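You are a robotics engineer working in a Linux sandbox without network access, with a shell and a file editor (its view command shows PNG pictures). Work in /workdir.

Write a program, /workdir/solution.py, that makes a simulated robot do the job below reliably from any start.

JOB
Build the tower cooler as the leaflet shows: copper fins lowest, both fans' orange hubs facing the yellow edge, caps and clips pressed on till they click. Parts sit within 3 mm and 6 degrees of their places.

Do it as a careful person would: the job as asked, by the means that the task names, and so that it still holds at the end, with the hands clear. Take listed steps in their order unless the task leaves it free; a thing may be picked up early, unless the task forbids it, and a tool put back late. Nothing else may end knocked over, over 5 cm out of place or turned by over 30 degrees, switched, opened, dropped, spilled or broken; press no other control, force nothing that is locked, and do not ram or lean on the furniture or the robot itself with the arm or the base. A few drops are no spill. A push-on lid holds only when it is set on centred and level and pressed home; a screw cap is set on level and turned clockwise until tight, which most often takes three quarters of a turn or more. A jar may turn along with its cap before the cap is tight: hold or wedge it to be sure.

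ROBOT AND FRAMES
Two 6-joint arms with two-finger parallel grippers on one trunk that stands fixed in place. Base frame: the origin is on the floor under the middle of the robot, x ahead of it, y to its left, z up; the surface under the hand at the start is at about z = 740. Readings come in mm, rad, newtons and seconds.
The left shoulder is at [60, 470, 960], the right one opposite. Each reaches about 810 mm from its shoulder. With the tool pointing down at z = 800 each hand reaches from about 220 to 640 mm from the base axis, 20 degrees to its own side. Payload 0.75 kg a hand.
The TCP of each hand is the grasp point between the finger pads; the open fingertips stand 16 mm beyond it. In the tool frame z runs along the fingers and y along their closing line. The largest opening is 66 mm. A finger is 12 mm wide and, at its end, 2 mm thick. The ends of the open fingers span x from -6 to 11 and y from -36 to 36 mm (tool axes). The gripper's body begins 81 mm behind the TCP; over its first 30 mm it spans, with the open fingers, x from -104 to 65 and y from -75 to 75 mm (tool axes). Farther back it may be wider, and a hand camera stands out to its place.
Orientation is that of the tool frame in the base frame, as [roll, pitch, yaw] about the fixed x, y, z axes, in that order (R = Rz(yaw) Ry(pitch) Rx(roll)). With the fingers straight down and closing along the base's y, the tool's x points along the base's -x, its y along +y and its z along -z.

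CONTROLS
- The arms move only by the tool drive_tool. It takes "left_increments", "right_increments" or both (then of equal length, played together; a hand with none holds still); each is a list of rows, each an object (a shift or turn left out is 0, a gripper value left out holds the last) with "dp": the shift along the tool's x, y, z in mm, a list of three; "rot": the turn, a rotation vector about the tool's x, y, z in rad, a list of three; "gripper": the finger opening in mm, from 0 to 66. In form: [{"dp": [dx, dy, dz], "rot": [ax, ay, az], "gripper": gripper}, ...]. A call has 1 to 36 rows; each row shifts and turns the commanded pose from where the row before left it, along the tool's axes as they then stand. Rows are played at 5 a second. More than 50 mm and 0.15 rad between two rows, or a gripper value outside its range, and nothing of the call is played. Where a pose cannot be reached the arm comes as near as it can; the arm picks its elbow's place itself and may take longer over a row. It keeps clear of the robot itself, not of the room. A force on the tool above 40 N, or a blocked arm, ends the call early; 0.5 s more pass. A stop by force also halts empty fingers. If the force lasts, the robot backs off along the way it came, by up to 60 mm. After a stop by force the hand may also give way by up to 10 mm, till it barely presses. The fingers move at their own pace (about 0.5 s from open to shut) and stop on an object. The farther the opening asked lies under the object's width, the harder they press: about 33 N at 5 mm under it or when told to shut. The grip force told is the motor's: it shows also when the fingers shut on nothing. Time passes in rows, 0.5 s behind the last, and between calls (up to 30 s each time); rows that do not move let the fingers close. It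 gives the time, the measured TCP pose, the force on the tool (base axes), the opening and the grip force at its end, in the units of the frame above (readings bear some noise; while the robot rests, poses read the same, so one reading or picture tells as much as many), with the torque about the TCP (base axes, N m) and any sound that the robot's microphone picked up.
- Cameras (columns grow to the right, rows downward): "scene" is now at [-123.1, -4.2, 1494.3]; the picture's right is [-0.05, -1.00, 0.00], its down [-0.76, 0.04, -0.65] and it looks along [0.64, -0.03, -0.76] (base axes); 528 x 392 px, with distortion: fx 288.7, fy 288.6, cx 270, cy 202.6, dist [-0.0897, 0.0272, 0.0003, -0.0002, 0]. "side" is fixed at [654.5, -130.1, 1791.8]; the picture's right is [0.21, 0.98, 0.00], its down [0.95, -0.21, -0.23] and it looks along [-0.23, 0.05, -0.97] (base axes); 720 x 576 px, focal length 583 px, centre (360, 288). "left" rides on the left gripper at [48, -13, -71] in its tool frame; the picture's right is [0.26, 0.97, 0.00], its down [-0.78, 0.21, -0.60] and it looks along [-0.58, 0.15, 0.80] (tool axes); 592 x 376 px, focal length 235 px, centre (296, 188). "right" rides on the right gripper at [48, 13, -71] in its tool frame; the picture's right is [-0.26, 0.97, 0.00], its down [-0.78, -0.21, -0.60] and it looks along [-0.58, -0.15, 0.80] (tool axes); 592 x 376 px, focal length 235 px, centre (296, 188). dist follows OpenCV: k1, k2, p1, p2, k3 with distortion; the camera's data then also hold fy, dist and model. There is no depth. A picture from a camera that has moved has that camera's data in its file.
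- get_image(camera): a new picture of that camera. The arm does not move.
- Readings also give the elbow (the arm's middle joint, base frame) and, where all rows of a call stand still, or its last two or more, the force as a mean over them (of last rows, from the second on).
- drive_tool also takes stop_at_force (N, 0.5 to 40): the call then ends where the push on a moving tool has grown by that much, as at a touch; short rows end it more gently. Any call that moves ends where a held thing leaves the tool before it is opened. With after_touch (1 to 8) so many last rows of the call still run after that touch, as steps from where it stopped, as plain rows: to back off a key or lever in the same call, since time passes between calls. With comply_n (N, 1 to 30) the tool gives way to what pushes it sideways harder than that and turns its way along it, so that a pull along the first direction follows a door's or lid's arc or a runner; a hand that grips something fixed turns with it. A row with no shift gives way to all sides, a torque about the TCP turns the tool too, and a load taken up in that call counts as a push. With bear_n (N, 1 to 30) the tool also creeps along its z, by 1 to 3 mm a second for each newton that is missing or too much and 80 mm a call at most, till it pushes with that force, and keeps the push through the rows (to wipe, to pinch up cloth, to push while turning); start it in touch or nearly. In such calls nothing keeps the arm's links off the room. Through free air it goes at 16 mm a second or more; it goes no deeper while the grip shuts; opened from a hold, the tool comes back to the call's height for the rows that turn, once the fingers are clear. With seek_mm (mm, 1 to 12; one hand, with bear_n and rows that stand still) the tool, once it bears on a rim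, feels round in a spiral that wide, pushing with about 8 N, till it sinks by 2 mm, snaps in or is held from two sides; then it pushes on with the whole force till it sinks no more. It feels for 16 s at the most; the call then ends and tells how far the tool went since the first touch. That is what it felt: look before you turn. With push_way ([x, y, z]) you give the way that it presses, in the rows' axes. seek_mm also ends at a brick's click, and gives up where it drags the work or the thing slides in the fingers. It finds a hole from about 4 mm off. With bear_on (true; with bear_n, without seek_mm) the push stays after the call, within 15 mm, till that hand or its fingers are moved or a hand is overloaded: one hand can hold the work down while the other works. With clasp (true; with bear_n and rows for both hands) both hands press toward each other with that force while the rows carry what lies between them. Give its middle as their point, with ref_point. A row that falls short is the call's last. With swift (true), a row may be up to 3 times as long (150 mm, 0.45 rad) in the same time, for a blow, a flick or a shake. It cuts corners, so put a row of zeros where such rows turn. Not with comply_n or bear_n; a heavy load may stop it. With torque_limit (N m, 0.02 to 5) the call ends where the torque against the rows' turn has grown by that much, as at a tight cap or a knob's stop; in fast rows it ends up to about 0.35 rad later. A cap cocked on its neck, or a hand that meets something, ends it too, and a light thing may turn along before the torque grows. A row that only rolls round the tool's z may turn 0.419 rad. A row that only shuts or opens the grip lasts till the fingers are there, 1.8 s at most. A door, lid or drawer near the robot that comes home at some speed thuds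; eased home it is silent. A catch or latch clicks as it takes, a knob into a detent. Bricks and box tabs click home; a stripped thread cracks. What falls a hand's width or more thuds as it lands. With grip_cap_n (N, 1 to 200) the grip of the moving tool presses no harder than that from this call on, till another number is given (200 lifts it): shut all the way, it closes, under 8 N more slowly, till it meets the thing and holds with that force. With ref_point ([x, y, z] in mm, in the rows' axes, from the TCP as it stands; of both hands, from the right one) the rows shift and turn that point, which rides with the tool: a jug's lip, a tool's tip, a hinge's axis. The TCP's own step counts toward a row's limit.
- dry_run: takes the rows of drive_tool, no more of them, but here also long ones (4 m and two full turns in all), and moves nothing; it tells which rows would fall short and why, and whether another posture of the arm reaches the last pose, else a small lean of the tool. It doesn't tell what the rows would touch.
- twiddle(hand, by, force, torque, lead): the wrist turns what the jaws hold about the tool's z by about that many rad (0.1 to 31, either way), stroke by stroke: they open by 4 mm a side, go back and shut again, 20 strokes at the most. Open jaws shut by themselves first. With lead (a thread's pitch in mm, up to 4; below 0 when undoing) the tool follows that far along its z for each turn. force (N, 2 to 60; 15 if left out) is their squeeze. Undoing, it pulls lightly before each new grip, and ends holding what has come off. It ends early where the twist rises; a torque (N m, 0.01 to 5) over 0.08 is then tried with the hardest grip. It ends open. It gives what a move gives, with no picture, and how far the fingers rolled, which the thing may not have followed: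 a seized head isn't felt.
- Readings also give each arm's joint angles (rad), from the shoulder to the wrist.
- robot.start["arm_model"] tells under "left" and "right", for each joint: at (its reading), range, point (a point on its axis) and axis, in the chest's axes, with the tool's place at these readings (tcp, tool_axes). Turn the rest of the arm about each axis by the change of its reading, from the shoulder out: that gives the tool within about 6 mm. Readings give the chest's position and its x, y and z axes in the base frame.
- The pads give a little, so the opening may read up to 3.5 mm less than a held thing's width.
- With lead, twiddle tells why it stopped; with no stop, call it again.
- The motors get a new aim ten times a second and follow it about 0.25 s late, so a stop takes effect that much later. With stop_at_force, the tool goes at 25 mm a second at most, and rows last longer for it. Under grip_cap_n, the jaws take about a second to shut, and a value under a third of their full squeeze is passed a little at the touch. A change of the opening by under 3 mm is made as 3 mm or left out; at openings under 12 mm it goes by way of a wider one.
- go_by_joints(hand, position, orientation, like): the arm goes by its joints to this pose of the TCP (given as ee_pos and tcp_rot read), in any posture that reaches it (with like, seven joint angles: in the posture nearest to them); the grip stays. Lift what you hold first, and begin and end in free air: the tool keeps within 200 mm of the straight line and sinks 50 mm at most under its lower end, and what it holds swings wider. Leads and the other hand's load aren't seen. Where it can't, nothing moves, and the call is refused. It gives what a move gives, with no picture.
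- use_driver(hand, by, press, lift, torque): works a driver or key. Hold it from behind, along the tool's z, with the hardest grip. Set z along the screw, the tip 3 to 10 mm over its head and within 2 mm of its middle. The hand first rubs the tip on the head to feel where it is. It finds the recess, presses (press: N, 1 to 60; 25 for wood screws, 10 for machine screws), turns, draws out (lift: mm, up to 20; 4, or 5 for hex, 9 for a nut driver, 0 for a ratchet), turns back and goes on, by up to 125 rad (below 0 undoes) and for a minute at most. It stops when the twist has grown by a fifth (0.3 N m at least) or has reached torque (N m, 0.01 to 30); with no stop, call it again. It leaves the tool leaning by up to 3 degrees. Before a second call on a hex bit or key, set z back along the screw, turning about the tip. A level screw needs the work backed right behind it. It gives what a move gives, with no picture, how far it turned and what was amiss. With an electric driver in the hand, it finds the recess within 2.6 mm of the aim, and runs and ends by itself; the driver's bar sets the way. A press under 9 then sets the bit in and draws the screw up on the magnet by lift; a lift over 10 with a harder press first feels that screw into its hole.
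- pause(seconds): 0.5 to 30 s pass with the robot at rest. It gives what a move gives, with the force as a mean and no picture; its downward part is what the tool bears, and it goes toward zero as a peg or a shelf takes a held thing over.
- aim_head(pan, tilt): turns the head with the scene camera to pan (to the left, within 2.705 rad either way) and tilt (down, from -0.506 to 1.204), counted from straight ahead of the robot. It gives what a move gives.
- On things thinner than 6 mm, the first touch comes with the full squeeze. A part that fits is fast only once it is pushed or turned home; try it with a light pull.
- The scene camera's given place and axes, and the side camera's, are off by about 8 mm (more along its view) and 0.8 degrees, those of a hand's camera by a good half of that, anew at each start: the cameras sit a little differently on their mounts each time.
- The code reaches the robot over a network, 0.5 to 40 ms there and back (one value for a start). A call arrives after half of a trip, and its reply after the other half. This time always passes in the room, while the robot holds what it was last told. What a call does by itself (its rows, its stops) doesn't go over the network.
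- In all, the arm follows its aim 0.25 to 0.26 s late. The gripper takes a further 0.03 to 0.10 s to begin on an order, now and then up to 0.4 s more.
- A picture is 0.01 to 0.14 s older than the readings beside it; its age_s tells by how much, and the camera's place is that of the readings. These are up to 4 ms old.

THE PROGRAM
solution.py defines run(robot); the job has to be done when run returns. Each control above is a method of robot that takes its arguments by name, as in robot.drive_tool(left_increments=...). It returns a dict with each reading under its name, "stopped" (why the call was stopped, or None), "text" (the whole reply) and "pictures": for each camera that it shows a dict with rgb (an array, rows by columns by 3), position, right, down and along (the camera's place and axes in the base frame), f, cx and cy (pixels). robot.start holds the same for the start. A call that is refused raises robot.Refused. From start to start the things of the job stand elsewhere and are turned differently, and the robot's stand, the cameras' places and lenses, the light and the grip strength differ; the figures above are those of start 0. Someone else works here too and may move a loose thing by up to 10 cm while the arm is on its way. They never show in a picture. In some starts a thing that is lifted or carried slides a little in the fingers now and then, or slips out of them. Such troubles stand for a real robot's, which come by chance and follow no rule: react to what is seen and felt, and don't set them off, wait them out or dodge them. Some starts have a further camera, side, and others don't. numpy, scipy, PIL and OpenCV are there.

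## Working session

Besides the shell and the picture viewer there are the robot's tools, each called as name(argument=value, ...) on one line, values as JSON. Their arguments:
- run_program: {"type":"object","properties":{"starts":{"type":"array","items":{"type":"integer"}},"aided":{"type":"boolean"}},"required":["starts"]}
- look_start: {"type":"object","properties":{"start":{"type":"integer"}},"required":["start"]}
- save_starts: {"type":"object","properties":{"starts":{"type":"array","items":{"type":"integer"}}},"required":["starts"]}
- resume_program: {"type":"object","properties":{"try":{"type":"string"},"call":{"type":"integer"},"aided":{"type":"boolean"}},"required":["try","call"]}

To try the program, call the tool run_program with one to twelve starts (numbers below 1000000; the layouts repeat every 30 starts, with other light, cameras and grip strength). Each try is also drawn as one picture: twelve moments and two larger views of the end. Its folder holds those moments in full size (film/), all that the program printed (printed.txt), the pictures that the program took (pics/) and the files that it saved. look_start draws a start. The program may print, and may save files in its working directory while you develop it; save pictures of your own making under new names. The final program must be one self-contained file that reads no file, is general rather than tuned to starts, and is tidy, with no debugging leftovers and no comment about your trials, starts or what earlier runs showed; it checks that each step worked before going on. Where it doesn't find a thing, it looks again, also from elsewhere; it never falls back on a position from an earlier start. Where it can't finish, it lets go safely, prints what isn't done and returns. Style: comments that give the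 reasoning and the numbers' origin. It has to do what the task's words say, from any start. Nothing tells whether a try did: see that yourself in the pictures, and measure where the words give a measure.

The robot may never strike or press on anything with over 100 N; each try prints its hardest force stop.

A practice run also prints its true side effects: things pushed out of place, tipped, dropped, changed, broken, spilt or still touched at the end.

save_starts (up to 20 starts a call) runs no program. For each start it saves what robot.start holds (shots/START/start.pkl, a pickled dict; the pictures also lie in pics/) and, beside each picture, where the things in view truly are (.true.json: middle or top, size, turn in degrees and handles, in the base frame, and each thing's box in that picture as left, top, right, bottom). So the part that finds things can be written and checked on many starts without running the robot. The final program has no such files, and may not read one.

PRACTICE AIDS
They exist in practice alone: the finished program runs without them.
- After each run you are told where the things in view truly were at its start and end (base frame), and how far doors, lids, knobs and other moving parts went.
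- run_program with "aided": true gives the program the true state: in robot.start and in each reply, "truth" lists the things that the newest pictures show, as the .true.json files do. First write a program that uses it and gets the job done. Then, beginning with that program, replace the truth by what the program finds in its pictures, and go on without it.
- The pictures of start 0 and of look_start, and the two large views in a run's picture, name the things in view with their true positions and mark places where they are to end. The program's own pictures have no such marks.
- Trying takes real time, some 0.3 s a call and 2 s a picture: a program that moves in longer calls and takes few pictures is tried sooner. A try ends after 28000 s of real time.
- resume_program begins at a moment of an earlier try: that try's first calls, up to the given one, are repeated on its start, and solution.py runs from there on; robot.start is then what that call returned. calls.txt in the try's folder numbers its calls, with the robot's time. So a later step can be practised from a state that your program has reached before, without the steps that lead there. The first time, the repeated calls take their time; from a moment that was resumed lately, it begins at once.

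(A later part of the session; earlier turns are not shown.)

run_program(starts=[18,27], aided=true)

```text
start 18: the program ran to its end; ended at 127 s after 85 calls; force stops 0; side effects: none; picture: runs/018_start18/film.png
truly, at the start (base frame, mm): cooler core middle [380.0, 10.0, 796.0], turned 2.0 degrees; fan cradle middle [357.0, -134.0, 751.0], turned 97.0 degrees; copper fin pack middle [502.0, 204.0, 759.0], turned -104.0 degrees; copper fin pack middle [601.0, 291.0, 759.0], turned -104.0 degrees; aluminium fin pack middle [455.0, 327.0, 759.0], turned -104.0 degrees; aluminium fin pack middle [575.0, 186.0, 759.0], turned -104.0 degrees; aluminium fin pack middle [429.0, 222.0, 759.0], turned -104.0 degrees; aluminium fin pack middle [528.0, 309.0, 759.0], turned -104.0 degrees; top cover middle [678.0, -308.0, 744.0], turned 131.0 degrees; cooler fan middle [642.0, -133.0, 780.0], turned -156.0 degrees; cooler fan middle [568.0, -10.0, 780.0], turned -160.0 degrees; pipe cap middle [667.0, -275.0, 754.0], turned 30.0 degrees; pipe cap middle [576.0, -134.0, 746.0], turned -103.0 degrees; pipe cap middle [482.0, -120.0, 746.0], turned -153.0 degrees; pipe cap middle [618.0, 38.0, 746.0], turned -175.0 degrees; fan clip middle [464.0, -379.0, 750.0], turned -59.0 degrees
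truly, at the end (base frame, mm): cooler core middle [344.0, 63.0, 796.0], turned -5.0 degrees; fan cradle middle [357.0, -134.0, 751.0], turned 97.0 degrees; copper fin pack middle [502.0, 204.0, 759.0], turned -104.0 degrees; copper fin pack middle [601.0, 291.0, 759.0], turned -104.0 degrees; aluminium fin pack middle [455.0, 327.0, 759.0], turned -104.0 degrees; aluminium fin pack middle [575.0, 186.0, 759.0], turned -104.0 degrees; aluminium fin pack middle [429.0, 222.0, 759.0], turned -104.0 degrees; aluminium fin pack middle [528.0, 309.0, 759.0], turned -104.0 degrees; top cover middle [678.0, -308.0, 744.0], turned 131.0 degrees; cooler fan middle [642.0, -133.0, 780.0], turned -156.0 degrees; cooler fan middle [568.0, -10.0, 780.0], turned -160.0 degrees; pipe cap middle [667.0, -275.0, 754.0], turned 30.0 degrees; pipe cap middle [576.0, -134.0, 746.0], turned -103.0 degrees; pipe cap middle [482.0, -120.0, 746.0], turned -153.0 degrees; pipe cap middle [618.0, 38.0, 746.0], turned -175.0 degrees; fan clip middle [464.0, -379.0, 750.0], turned -59.0 degrees
survey 40 12 s 16
route 156 -> 28 [('l', array([359.,  40.])), ('r', array([334.,  -3.]))]
   measure core 0.72 778 [ 0.51 -0.03 -0.36 -0.04  0.54  0.18]
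   measure core 0.74 702 [ 0.53 -0.28  0.2  -0.02  0.11  0.01]
   pick core left pitch 0 skew 0 miss [-1.3  -1.03 -2.3 ] width 40.0 39
   haul -31 [-16.  20.   0.] [10.6, -17.1, -2.7] 40.2
   haul -36 [-19.  24.   0.] [11.0, -16.7, -1.8] 40.0
   measure core 0.75 715 [ 1.72  0.17  0.01 -0.15  0.55 -1.61]
route 163 -> 42 [('l', array([349.,  55.])), ('r', array([325.,  11.]))]
   measure core 0.75 778 [-1.57  0.01  0.48  0.06 -0.02 -0.1 ]
   measure core 0.74 704 [ 1.55 -0.05 -0.67 -0.1   0.07  0.03]
   pick core left pitch 0 skew 0 miss [-0.4  -0.44 -1.95] width 40.0 39
   haul -20 [-8. 11.  0.] [12.1, -17.1, -2.3] 40.0
   haul -26 [-12.  16.   1.] [12.3, -17.2, -1.1] 40.0
   measure core 0.73 714 [ 1.08 -0.25  0.12 -0.18  0.5  -1.31]
route 200 -> 149 [('l', array([339.,  70.])), ('r', array([325.,  43.]))]
   measure core 0.75 782 [-0.55  0.18  0.19 -0.    0.02 -0.1 ]
   measure core 0.74 702 [ 0.77  0.01 -0.21  0.02  0.01  0.11]
   pick core left pitch 0 skew 0 miss [ 0.15 -0.74 -1.89] width 40.0 39
   haul -20 [-9. 12.  0.] [11.6, -16.7, 0.3] 40.0
   haul -25 [-12.  15.   0.] [11.1, -16.7, -0.1] 40.0
   measure core 0.76 711 [ 0.56 -0.07 -0.02 -0.17  0.54 -1.2 ]
route 200 -> 190 []
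cradle 85
 File "solution.py", line 1635, in run
    print(kind,r.n); save_state(b,r.n); b.fit_part(kind,seat)
                                        ~~~~~~~~~~^^^^^^^^^^^
  File "solution.py", line 1593, in fit_part
    raise Trouble("no direct way for " + kind)
<run_path>.Trouble: no direct way for cradle

cpu 15

start 27: the program ran to its end; ended at 127 s after 81 calls; force stops 0; side effects: cool clip1 is still touched; picture: runs/018_start27/film.png
truly, at the start (base frame, mm): cooler core middle [546.0, 22.0, 796.0], turned -179.0 degrees; fan cradle middle [453.0, -144.0, 751.0], turned -92.0 degrees; copper fin pack middle [393.0, 164.0, 759.0], turned -97.0 degrees; copper fin pack middle [481.0, 261.0, 759.0], turned -97.0 degrees; aluminium fin pack middle [332.0, 281.0, 759.0], turned -97.0 degrees; aluminium fin pack middle [467.0, 154.0, 759.0], turned -97.0 degrees; aluminium fin pack middle [318.0, 174.0, 759.0], turned -97.0 degrees; aluminium fin pack middle [407.0, 271.0, 759.0], turned -97.0 degrees; top cover middle [389.0, -5.0, 744.0], turned -129.0 degrees; cooler fan middle [578.0, -168.0, 780.0], turned -45.0 degrees; cooler fan middle [587.0, -362.0, 780.0], turned -31.0 degrees; pipe cap middle [290.0, -203.0, 746.0], turned -142.0 degrees; pipe cap middle [375.0, -332.0, 746.0], turned -95.0 degrees; pipe cap middle [651.0, -217.0, 746.0], turned 131.0 degrees; pipe cap middle [598.0, -280.0, 746.0], turned -111.0 degrees; fan clip middle [429.0, -278.0, 754.0], turned 87.0 degrees
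truly, at the end (base frame, mm): cooler core middle [546.0, 22.0, 796.0], turned -179.0 degrees; fan cradle middle [309.0, -278.0, 751.0], turned -180.0 degrees; copper fin pack middle [393.0, 164.0, 759.0], turned -97.0 degrees; copper fin pack middle [481.0, 261.0, 759.0], turned -97.0 degrees; aluminium fin pack middle [332.0, 281.0, 759.0], turned -97.0 degrees; aluminium fin pack middle [467.0, 154.0, 759.0], turned -97.0 degrees; aluminium fin pack middle [318.0, 174.0, 759.0], turned -97.0 degrees; aluminium fin pack middle [407.0, 271.0, 759.0], turned -97.0 degrees; top cover middle [550.0, -258.0, 744.0], turned -100.0 degrees; cooler fan middle [578.0, -168.0, 780.0], turned -45.0 degrees; cooler fan middle [587.0, -362.0, 780.0], turned -31.0 degrees; pipe cap middle [290.0, -203.0, 746.0], turned -142.0 degrees; pipe cap middle [375.0, -332.0, 746.0], turned -95.0 degrees; pipe cap middle [651.0, -217.0, 746.0], turned 131.0 degrees; pipe cap middle [598.0, -280.0, 746.0], turned -111.0 degrees; fan clip middle [429.0, -278.0, 754.0], turned 87.0 degrees
survey 40 10 s 16
route 2400 -> 116 [('r', array([ 399., -129.])), ('l', array([330.,  -7.]))]
   measure cradle 0.9 320 [ 0.18 -0.68 -0.67  0.14  0.    0.11]
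   measure cradle 0.85 256 [-0.08 -0.19 -0.12  0.06 -0.1   0.  ]
   pick cradle right pitch 0 skew 0 miss [-0.61 -0.27  0.05] width 43.3 44.1
   load cradle 0.79 224 [-0.15 -0.05  0.02  0.26  0.15  0.04]
   put miss [0.33 1.23 0.53]
route 2400 -> 92 [('r', array([ 399., -129.])), ('l', array([330.,  -7.]))]
   measure cover 0.96 205 [ 0.19  0.15 -0.87 -0.05  0.02  0.1 ]
   measure cover 0.88 204 [-0.01 -0.27 -0.01 -0.01 -0.05  0.01]
   pick cover right pitch 0 skew 0 miss [-0.35 -0.64 -0.71] width 42.9 44.1
   load cover 0.79 186 [ 0.73 -0.08  0.77  0.01  0.15  0.23]
   put miss [-0.4  -0.54 -0.33]
route 2400 -> 66 [('r', array([ 399., -129.])), ('l', array([330.,  -7.]))]
   measure clip 0.75 257 [0.19 0.13 0.42 0.06 1.03 0.2 ]
   measure clip 0.71 224 [ 0.31 -0.2  -0.8  -0.01 -2.93  0.43]
   pick clip right pitch 0 skew 0 miss [-1.09 -1.36 -0.77] width 23.7 24
   load clip 0.5 162 [ 0.47  0.11 -1.08  0.42 -0.4  -0.32]
goal)
    ~~~~~~~~^^^^^^^^^^^
  File "solution.py", line 1360, in put
    part, T = arm.load, goal @ inv(arm.grasp)
                        ~~~~~^~~~~~~~~~~~~~~~
ValueError: matmul: Input operand 0 does not have enough dimensions (has 0, gufunc core with signature (n?,k),(k,m?)->(n?,m?) requires 1)

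cpu 13
```

```bash
cd /workdir; wc -l src/*.py; cat mk.sh
```

```text
   67 src/a_geom.py
   93 src/b_shape.py
  122 src/c_parts.py
  193 src/d_picture.py
  245 src/e_arm.py
  147 src/f_sight.py
  122 src/g_world.py
  157 src/h_bench.py
  163 src/i_plan.py
  140 src/j_skills.py
  125 src/k_site.py
   23 src/m_job.py
 1597 total
#!/bin/bash
# mk.sh exp/eN.py  -> experiment build ; no arg -> production build
cd /workdir; if [ -n "$1" ]; then cat src/[a-z]_*.py exp/logger.py $1 > solution.py; else cat src/[a-z]_*.py > solution.py; fi; python -m py_compile solution.py
```

```bash
cd /workdir; cat src/a_geom.py src/b_shape.py src/c_parts.py
```

```text
import copy
import functools

import cv2
import numpy as np
from scipy.spatial.transform import Rotation

# ======================================================================================
# Geometry.  Lengths are in mm, angles in rad, and a pose is a 4 x 4 matrix.
# ======================================================================================
DEG = np.pi / 180
UP = np.array([0.0, 0.0, 1.0])
norm = np.linalg.norm
inv = np.linalg.inv


def unit(v):
    v = np.asarray(v, float)
    return v / np.maximum(norm(v, axis=-1, keepdims=True), 1e-12)


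def wrap(a, period=2 * np.pi):
    return (a + period / 2) % period - period / 2


def shift(x=0.0, y=0.0, z=0.0):
    T = np.eye(4)
    T[:3, 3] = x, y, z
    return T


def turn(x=0.0, y=0.0, z=0.0):
    """The pose turned by this rotation vector."""
    T = np.eye(4)
    T[:3, :3] = cv2.Rodrigues(np.array([x, y, z], float))[0]
    return T


def step(v):
    """The pose for a six-vector: a shift, then a rotation vector."""
    return shift(*v[:3]) @ turn(*v[3:])


def offset(A, B):
    """The six-vector that leads from pose A to pose B, in A's axes."""
    D = inv(A) @ B
    return np.r_[D[:3, 3], Rotation.from_matrix(D[:3, :3]).as_rotvec()]


def carry(T, points):
    return np.asarray(points, float) @ T[:3, :3].T + T[:3, 3]


def heading(T, axis=0):
    return np.arctan2(T[1, axis], T[0, axis])


def lean(T):
    """The angle between a pose's z axis and the vertical."""
    return np.arccos(np.clip(T[2, 2], -1, 1))


def level(T, z=None):
    """The same place and heading, standing upright (and at height z, if given)."""
    return shift(T[0, 3], T[1, 3], T[2, 3] if z is None else z) @ turn(z=heading(T))


# ======================================================================================
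# Shapes: convex solids, and points on their edges to look for in pictures.
# ======================================================================================
def rectangle(x0, x1, y0, y1, radius=0.0):
    if not radius:
        return np.array([[x1, y0], [x1, y1], [x0, y1], [x0, y0]], float)
    a = np.linspace(-90, 0, 4) * DEG
    corners = rectangle(x0 + radius, x1 - radius, y0 + radius, y1 - radius)
    return np.vstack([c + radius * np.c_[np.cos(a + k * np.pi / 2), np.sin(a + k * np.pi / 2)]
                      for k, c in enumerate(corners)])


def circle(x, y, radius, sides=20):
    a = np.arange(sides) * 2 * np.pi / sides
    return np.c_[x + radius * np.cos(a), y + radius * np.sin(a)]


class Shape:
    """A union of convex solids.  Each edge point has a place, a tangent, the normals of its
    two faces, a flag for a crease (else it shows only as an outline) and a weight."""

    def __init__(self, spacing=2.5):
        self.spacing = spacing
        self.solids = []
        self.edges = np.zeros((0, 14))

    def line(self, a, b, n1, n2, crease=True, weight=1.0):
        length = norm(b - a)
        n = int(length / self.spacing + 0.77) or 1
        at = a + np.outer((np.arange(n) + 0.5) / n, b - a)
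        rest = np.r_[unit(b - a), n1, n2, crease, weight * min(1.0, 2 * length / n / self.spacing)]
        if weight:
            self.edges = np.vstack([self.edges, np.c_[at, np.tile(rest, (n, 1))]])

    def prism(self, outline, z0, z1, top=None, frame=np.eye(4), weights=(1.0, 1.0, 1.0)):
        """A solid between two anticlockwise outlines; weights: lower rim, sides, upper rim."""
        n = len(outline)
        low = carry(frame, np.c_[outline, np.full(n, z0)])
        high = carry(frame, np.c_[outline if top is None else top, np.full(n, z1)])
        up = frame[:3, 2]
        sides = unit(np.cross(np.roll(low, -1, 0) - low, high - low))
        for i in range(n):
            j = (i + 1) % n
            self.line(low[i], low[j], sides[i], -up, weight=weights[0])
            self.line(low[i], high[i], sides[i - 1], sides[i], sides[i - 1] @ sides[i] < 0.8, weights[1])
            self.line(high[i], high[j], sides[i], up, weight=weights[2])
        normals = np.vstack([sides, up, -up])
        self.solids.append((normals, (normals * np.vstack([low, high[0], low[0]])).sum(1), np.vstack([low, high])))
        return self

    def mark(self, outline, z, frame=np.eye(4), weight=1.0):
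        """The rim of a hole or of a painted patch on a flat face."""
        at = carry(frame, np.c_[outline, np.full(len(outline), z)])
        for a, b in zip(at, np.roll(at, -1, 0)):
            self.line(a, b, frame[:3, 2], frame[:3, 2], weight=weight)
        return self

    def add(self, other, T=np.eye(4), weight=1.0):
        R = T[:3, :3]
        if weight:
            e = other.edges.copy()
            e[:, :12] = (e[:, :12].reshape(-1, 4, 3) @ R.T).reshape(-1, 12)
            e[:, :3] += T[:3, 3]
            e[:, 13] *= weight
            self.edges = np.vstack([self.edges, e])
        for normals, levels, corners in other.solids:
            self.solids.append((normals @ R.T, levels + normals @ R.T @ T[:3, 3], carry(T, corners)))
        return self

    def hides(self, eye, points, margin=-0.15):
        """Which points have a solid between them and the eye (solids grown by margin)."""
        hidden = np.zeros(len(points), bool)
        rays = points - eye
        for normals, levels, _ in self.solids:
            rate = rays @ normals.T
            t = (levels + margin - normals @ eye) / np.where(np.abs(rate) < 1e-9, 1e-9, rate)
            enter = np.where(rate < 0, t, 0).max(1)
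            leave = np.where(rate >= 0, t, 1).min(1)
            hidden |= enter < leave
        return hidden

    def depth(self, points):
        """About how far each point lies inside the shape; negative outside."""
        return np.max([(levels - points @ normals.T).min(1) for normals, levels, _ in self.solids], axis=0)

    def seen_from(self, eye):
        e = self.edges
        front1 = ((eye - e[:, :3]) * e[:, 6:9]).sum(1) > 0
        front2 = ((eye - e[:, :3]) * e[:, 9:12]).sum(1) > 0
        e = e[(front1 != front2) | (front1 & (e[:, 12] > 0))]
        return e[~self.hides(eye, e[:, :3])]


# ======================================================================================
# The parts.  Sizes were measured with the hand cameras.  Each origin is the middle of the
# underside; x is the plates' long way, and the yellow edge and the hubs face -y.
# ======================================================================================
PIPES = [(-17.0, -12.0), (17.0, -12.0), (-17.0, 12.0), (17.0, 12.0)]   # these take the caps
POSTS = [(-34.0, 0.0), (34.0, 0.0)]                                    # these take the clips
ROD_TOP = 112.0
BLOCK_TOP = 28.0        # the cradle sits on the core's copper block
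CRADLE_DECK = 16.0      # the fin packs sit on the cradle's deck
POCKET_FLOOR = 9.5
POCKET_Y = 35.0
PLATE = 8.0             # thickness of a fin pack and of the cover
FAN_FACE = shift(z=40) @ turn(x=90 * DEG)


def drilled(shape, z):
    for x, y in PIPES + POSTS:
        shape.mark(circle(x, y, 3.25, 12), z, weight=1.3)
    return shape


def core_shape():
    s = Shape(3.0).prism(rectangle(-64.8, 64.8, -55.1, 55.1), 0, 15.6, weights=(0.4, 0.4, 1))
    s.mark(rectangle(-60.4, 60.4, -55.3, -47.7), 16.1)
    s.prism(rectangle(-39.6, 39.6, -19.3, 19.3), 15.6, 28.3, weights=(0.3, 0.3, 1))
    for x0, x1 in ((-59.8, -41), (41, 59.8)):
        s.prism(rectangle(x0, x1, -11.8, 11.8), 15.6, 23.3, weights=(0, 0, 0.6))
    for x, y in PIPES + POSTS:
        s.prism(circle(x, y, 2.95, 12), 28.3, ROD_TOP - 2.2, weights=(0.5, 1, 0))
        s.prism(circle(x, y, 2.95, 12), ROD_TOP - 2.2, ROD_TOP, circle(x, y, 1.7, 12))
    return s


def cradle_shape():
    s = Shape(3.0).prism(rectangle(-44.1, 44.1, -51, 51), 0, POCKET_FLOOR, weights=(0.6, 0.6, 0))
    s.prism(rectangle(-44.1, 44.1, -22.1, 22.1), POCKET_FLOOR, CRADLE_DECK, weights=(0.3, 0, 1))
    for flip in (np.eye(4), turn(z=np.pi)):
        for wall, rim in (((-44.1, 44.1, 48.1, 51), (-44.1, 44.1, 50.6, 51)),
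                          ((40.5, 44.1, 22.1, 48.1), (43.7, 44.1, 22.1, 48.1)),
                          ((-44.1, -40.5, 22.1, 48.1), (-44.1, -43.7, 22.1, 48.1))):
            s.prism(rectangle(*wall), POCKET_FLOOR, 18, frame=flip, weights=(0, 0, 0))
            s.prism(rectangle(*wall), 18, 20.5, rectangle(*rim), flip, weights=(0.4, 0, 0.4))
    return drilled(s, CRADLE_DECK)


def plate_shape(corner):
    return drilled(Shape().prism(rectangle(-40.05, 40.05, -22.05, 22.05, corner), 0, PLATE, weights=(0.5, 0.3, 1)), PLATE)


def fan_shape():
    s = Shape().prism(rectangle(-40, 40, -40, 40, 4), -12.5, 12.5, frame=FAN_FACE)
    for face in (FAN_FACE, FAN_FACE @ turn(y=np.pi)):
        s.mark(circle(0, 0, 38, 40), 12.5, face, 0.5)
    return s.mark(circle(0, 0, 13, 24), 12.5, FAN_FACE)


def clip_shape():
    s = Shape(2.0).prism(rectangle(-5, 5, -51.5, 51.5), 16, 24)
    s.prism(circle(0, 0, 6), 0, 16, weights=(1, 1, 0))
    for flip in (np.eye(4), turn(z=np.pi)):
        s.prism(rectangle(-4.5, 4.5, 48.2, 51.5), 6, 16, frame=flip, weights=(0, 1, 0))
        s.prism(rectangle(-4.5, 4.5, 50.8, 51.5), 1, 6, rectangle(-4.5, 4.5, 48.2, 51.5), flip, (0.6, 0.6, 0))
    return s


def cap_shape():
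    """The sides mirror whatever is around, so the flat top counts most."""
    s = Shape(1.2).prism(circle(0, 0, 6, 24), 0, 11, weights=(0.4, 0.6, 0))
    return s.prism(circle(0, 0, 6, 24), 11, 12, circle(0, 0, 5, 24), weights=(0.6, 0, 1))


SHAPES = {"core": core_shape(), "cradle": cradle_shape(), "copper": plate_shape(2.3), "aluminium": plate_shape(2.3),
          "cover": plate_shape(4.0), "fan": fan_shape(), "clip": clip_shape(), "cap": cap_shape()}

# The fingers are wedges that toe in by 6 degrees, so they hold with their tips.  The middle
# of the tips' edge lies beside the TCP.
TIP = np.array([3.6, 0.0, 15.4])


def finger_shape(opening):
    return fingers_at(round(2 * opening) / 2)


@functools.lru_cache(None)
def fingers_at(opening):
    s = Shape(3.0)
    for side in (-1, 1):
        def section(x0, x1, y0, y1):
            return rectangle(x0, x1, *sorted([side * (opening / 2 + y0), side * (opening / 2 + y1)]))
        s.prism(section(-28.4, 12.9, 5.7, 25.8), -55, 0, section(-4.95, 4.95, -0.07, 1.8),
                shift(*TIP) @ turn(y=-0.057), (0, 1, 1))
        s.prism(section(-16, 29.2, 5.7, 36), -48.6, -37.6, section(-14, 21.2, 5.7, 25), weights=(0, 0, 0))
        s.prism(section(-18, 29.2, 5.7, 36), -64.6, -48.6, weights=(0, 0, 0))
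    return s


def box_points(x0, x1, y0, y1, z0, z1):
    """Points about 10 mm apart on a box's faces."""
    ticks = [np.linspace(a, b, int((b - a) / 10) + 2) for a, b in ((x0, x1), (y0, y1), (z0, z1))]
    grid = np.stack(np.meshgrid(*ticks), -1).reshape(-1, 3)
    return grid[((grid == (x0, y0, z0)) | (grid == (x1, y1, z1))).any(1)]


# Behind the fingers: the rail, a pad on one side, the camera on the other, and the wrist.
HAND_BODY = np.vstack([box_points(-30, 28, -75, 75, -102, -78), box_points(-104, -40, -26, 26, -130, -86),
                       box_points(30, 68, -26, 26, -92, -64), box_points(-32, 32, -32, 32, -230, -110)])


def finger_points(opening):
    """Points on the fingers, closest together near the tips."""
    up = np.array([0, 2, 4, 7, 10, 14, 19, 25, 33, 44, 55, 66, 80, 93])[:, None, None]
    x = np.interp(up, (0, 55, 64, 80, 93), (-1.4, -22, -22, -22, -22)), np.interp(up, (0, 50, 64, 80), (8.6, 19, 29, 29))
    y = np.interp(up, (0, 55), (0, 5.7)), np.interp(up, (0, 55, 64), (1.9, 25.8, 30))
    grid = np.broadcast_arrays(x[0] + (x[1] - x[0]) * np.linspace(0, 1, 4)[:, None],
                               opening / 2 + y[0] + (y[1] - y[0]) * np.array([0, 1]), TIP[2] - up)
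    points = np.stack(grid, -1).reshape(-1, 3)
    return np.vstack([points, points * (1, -1, 1)])


def hand_points(opening):
    return np.vstack([finger_points(opening), HAND_BODY])
```

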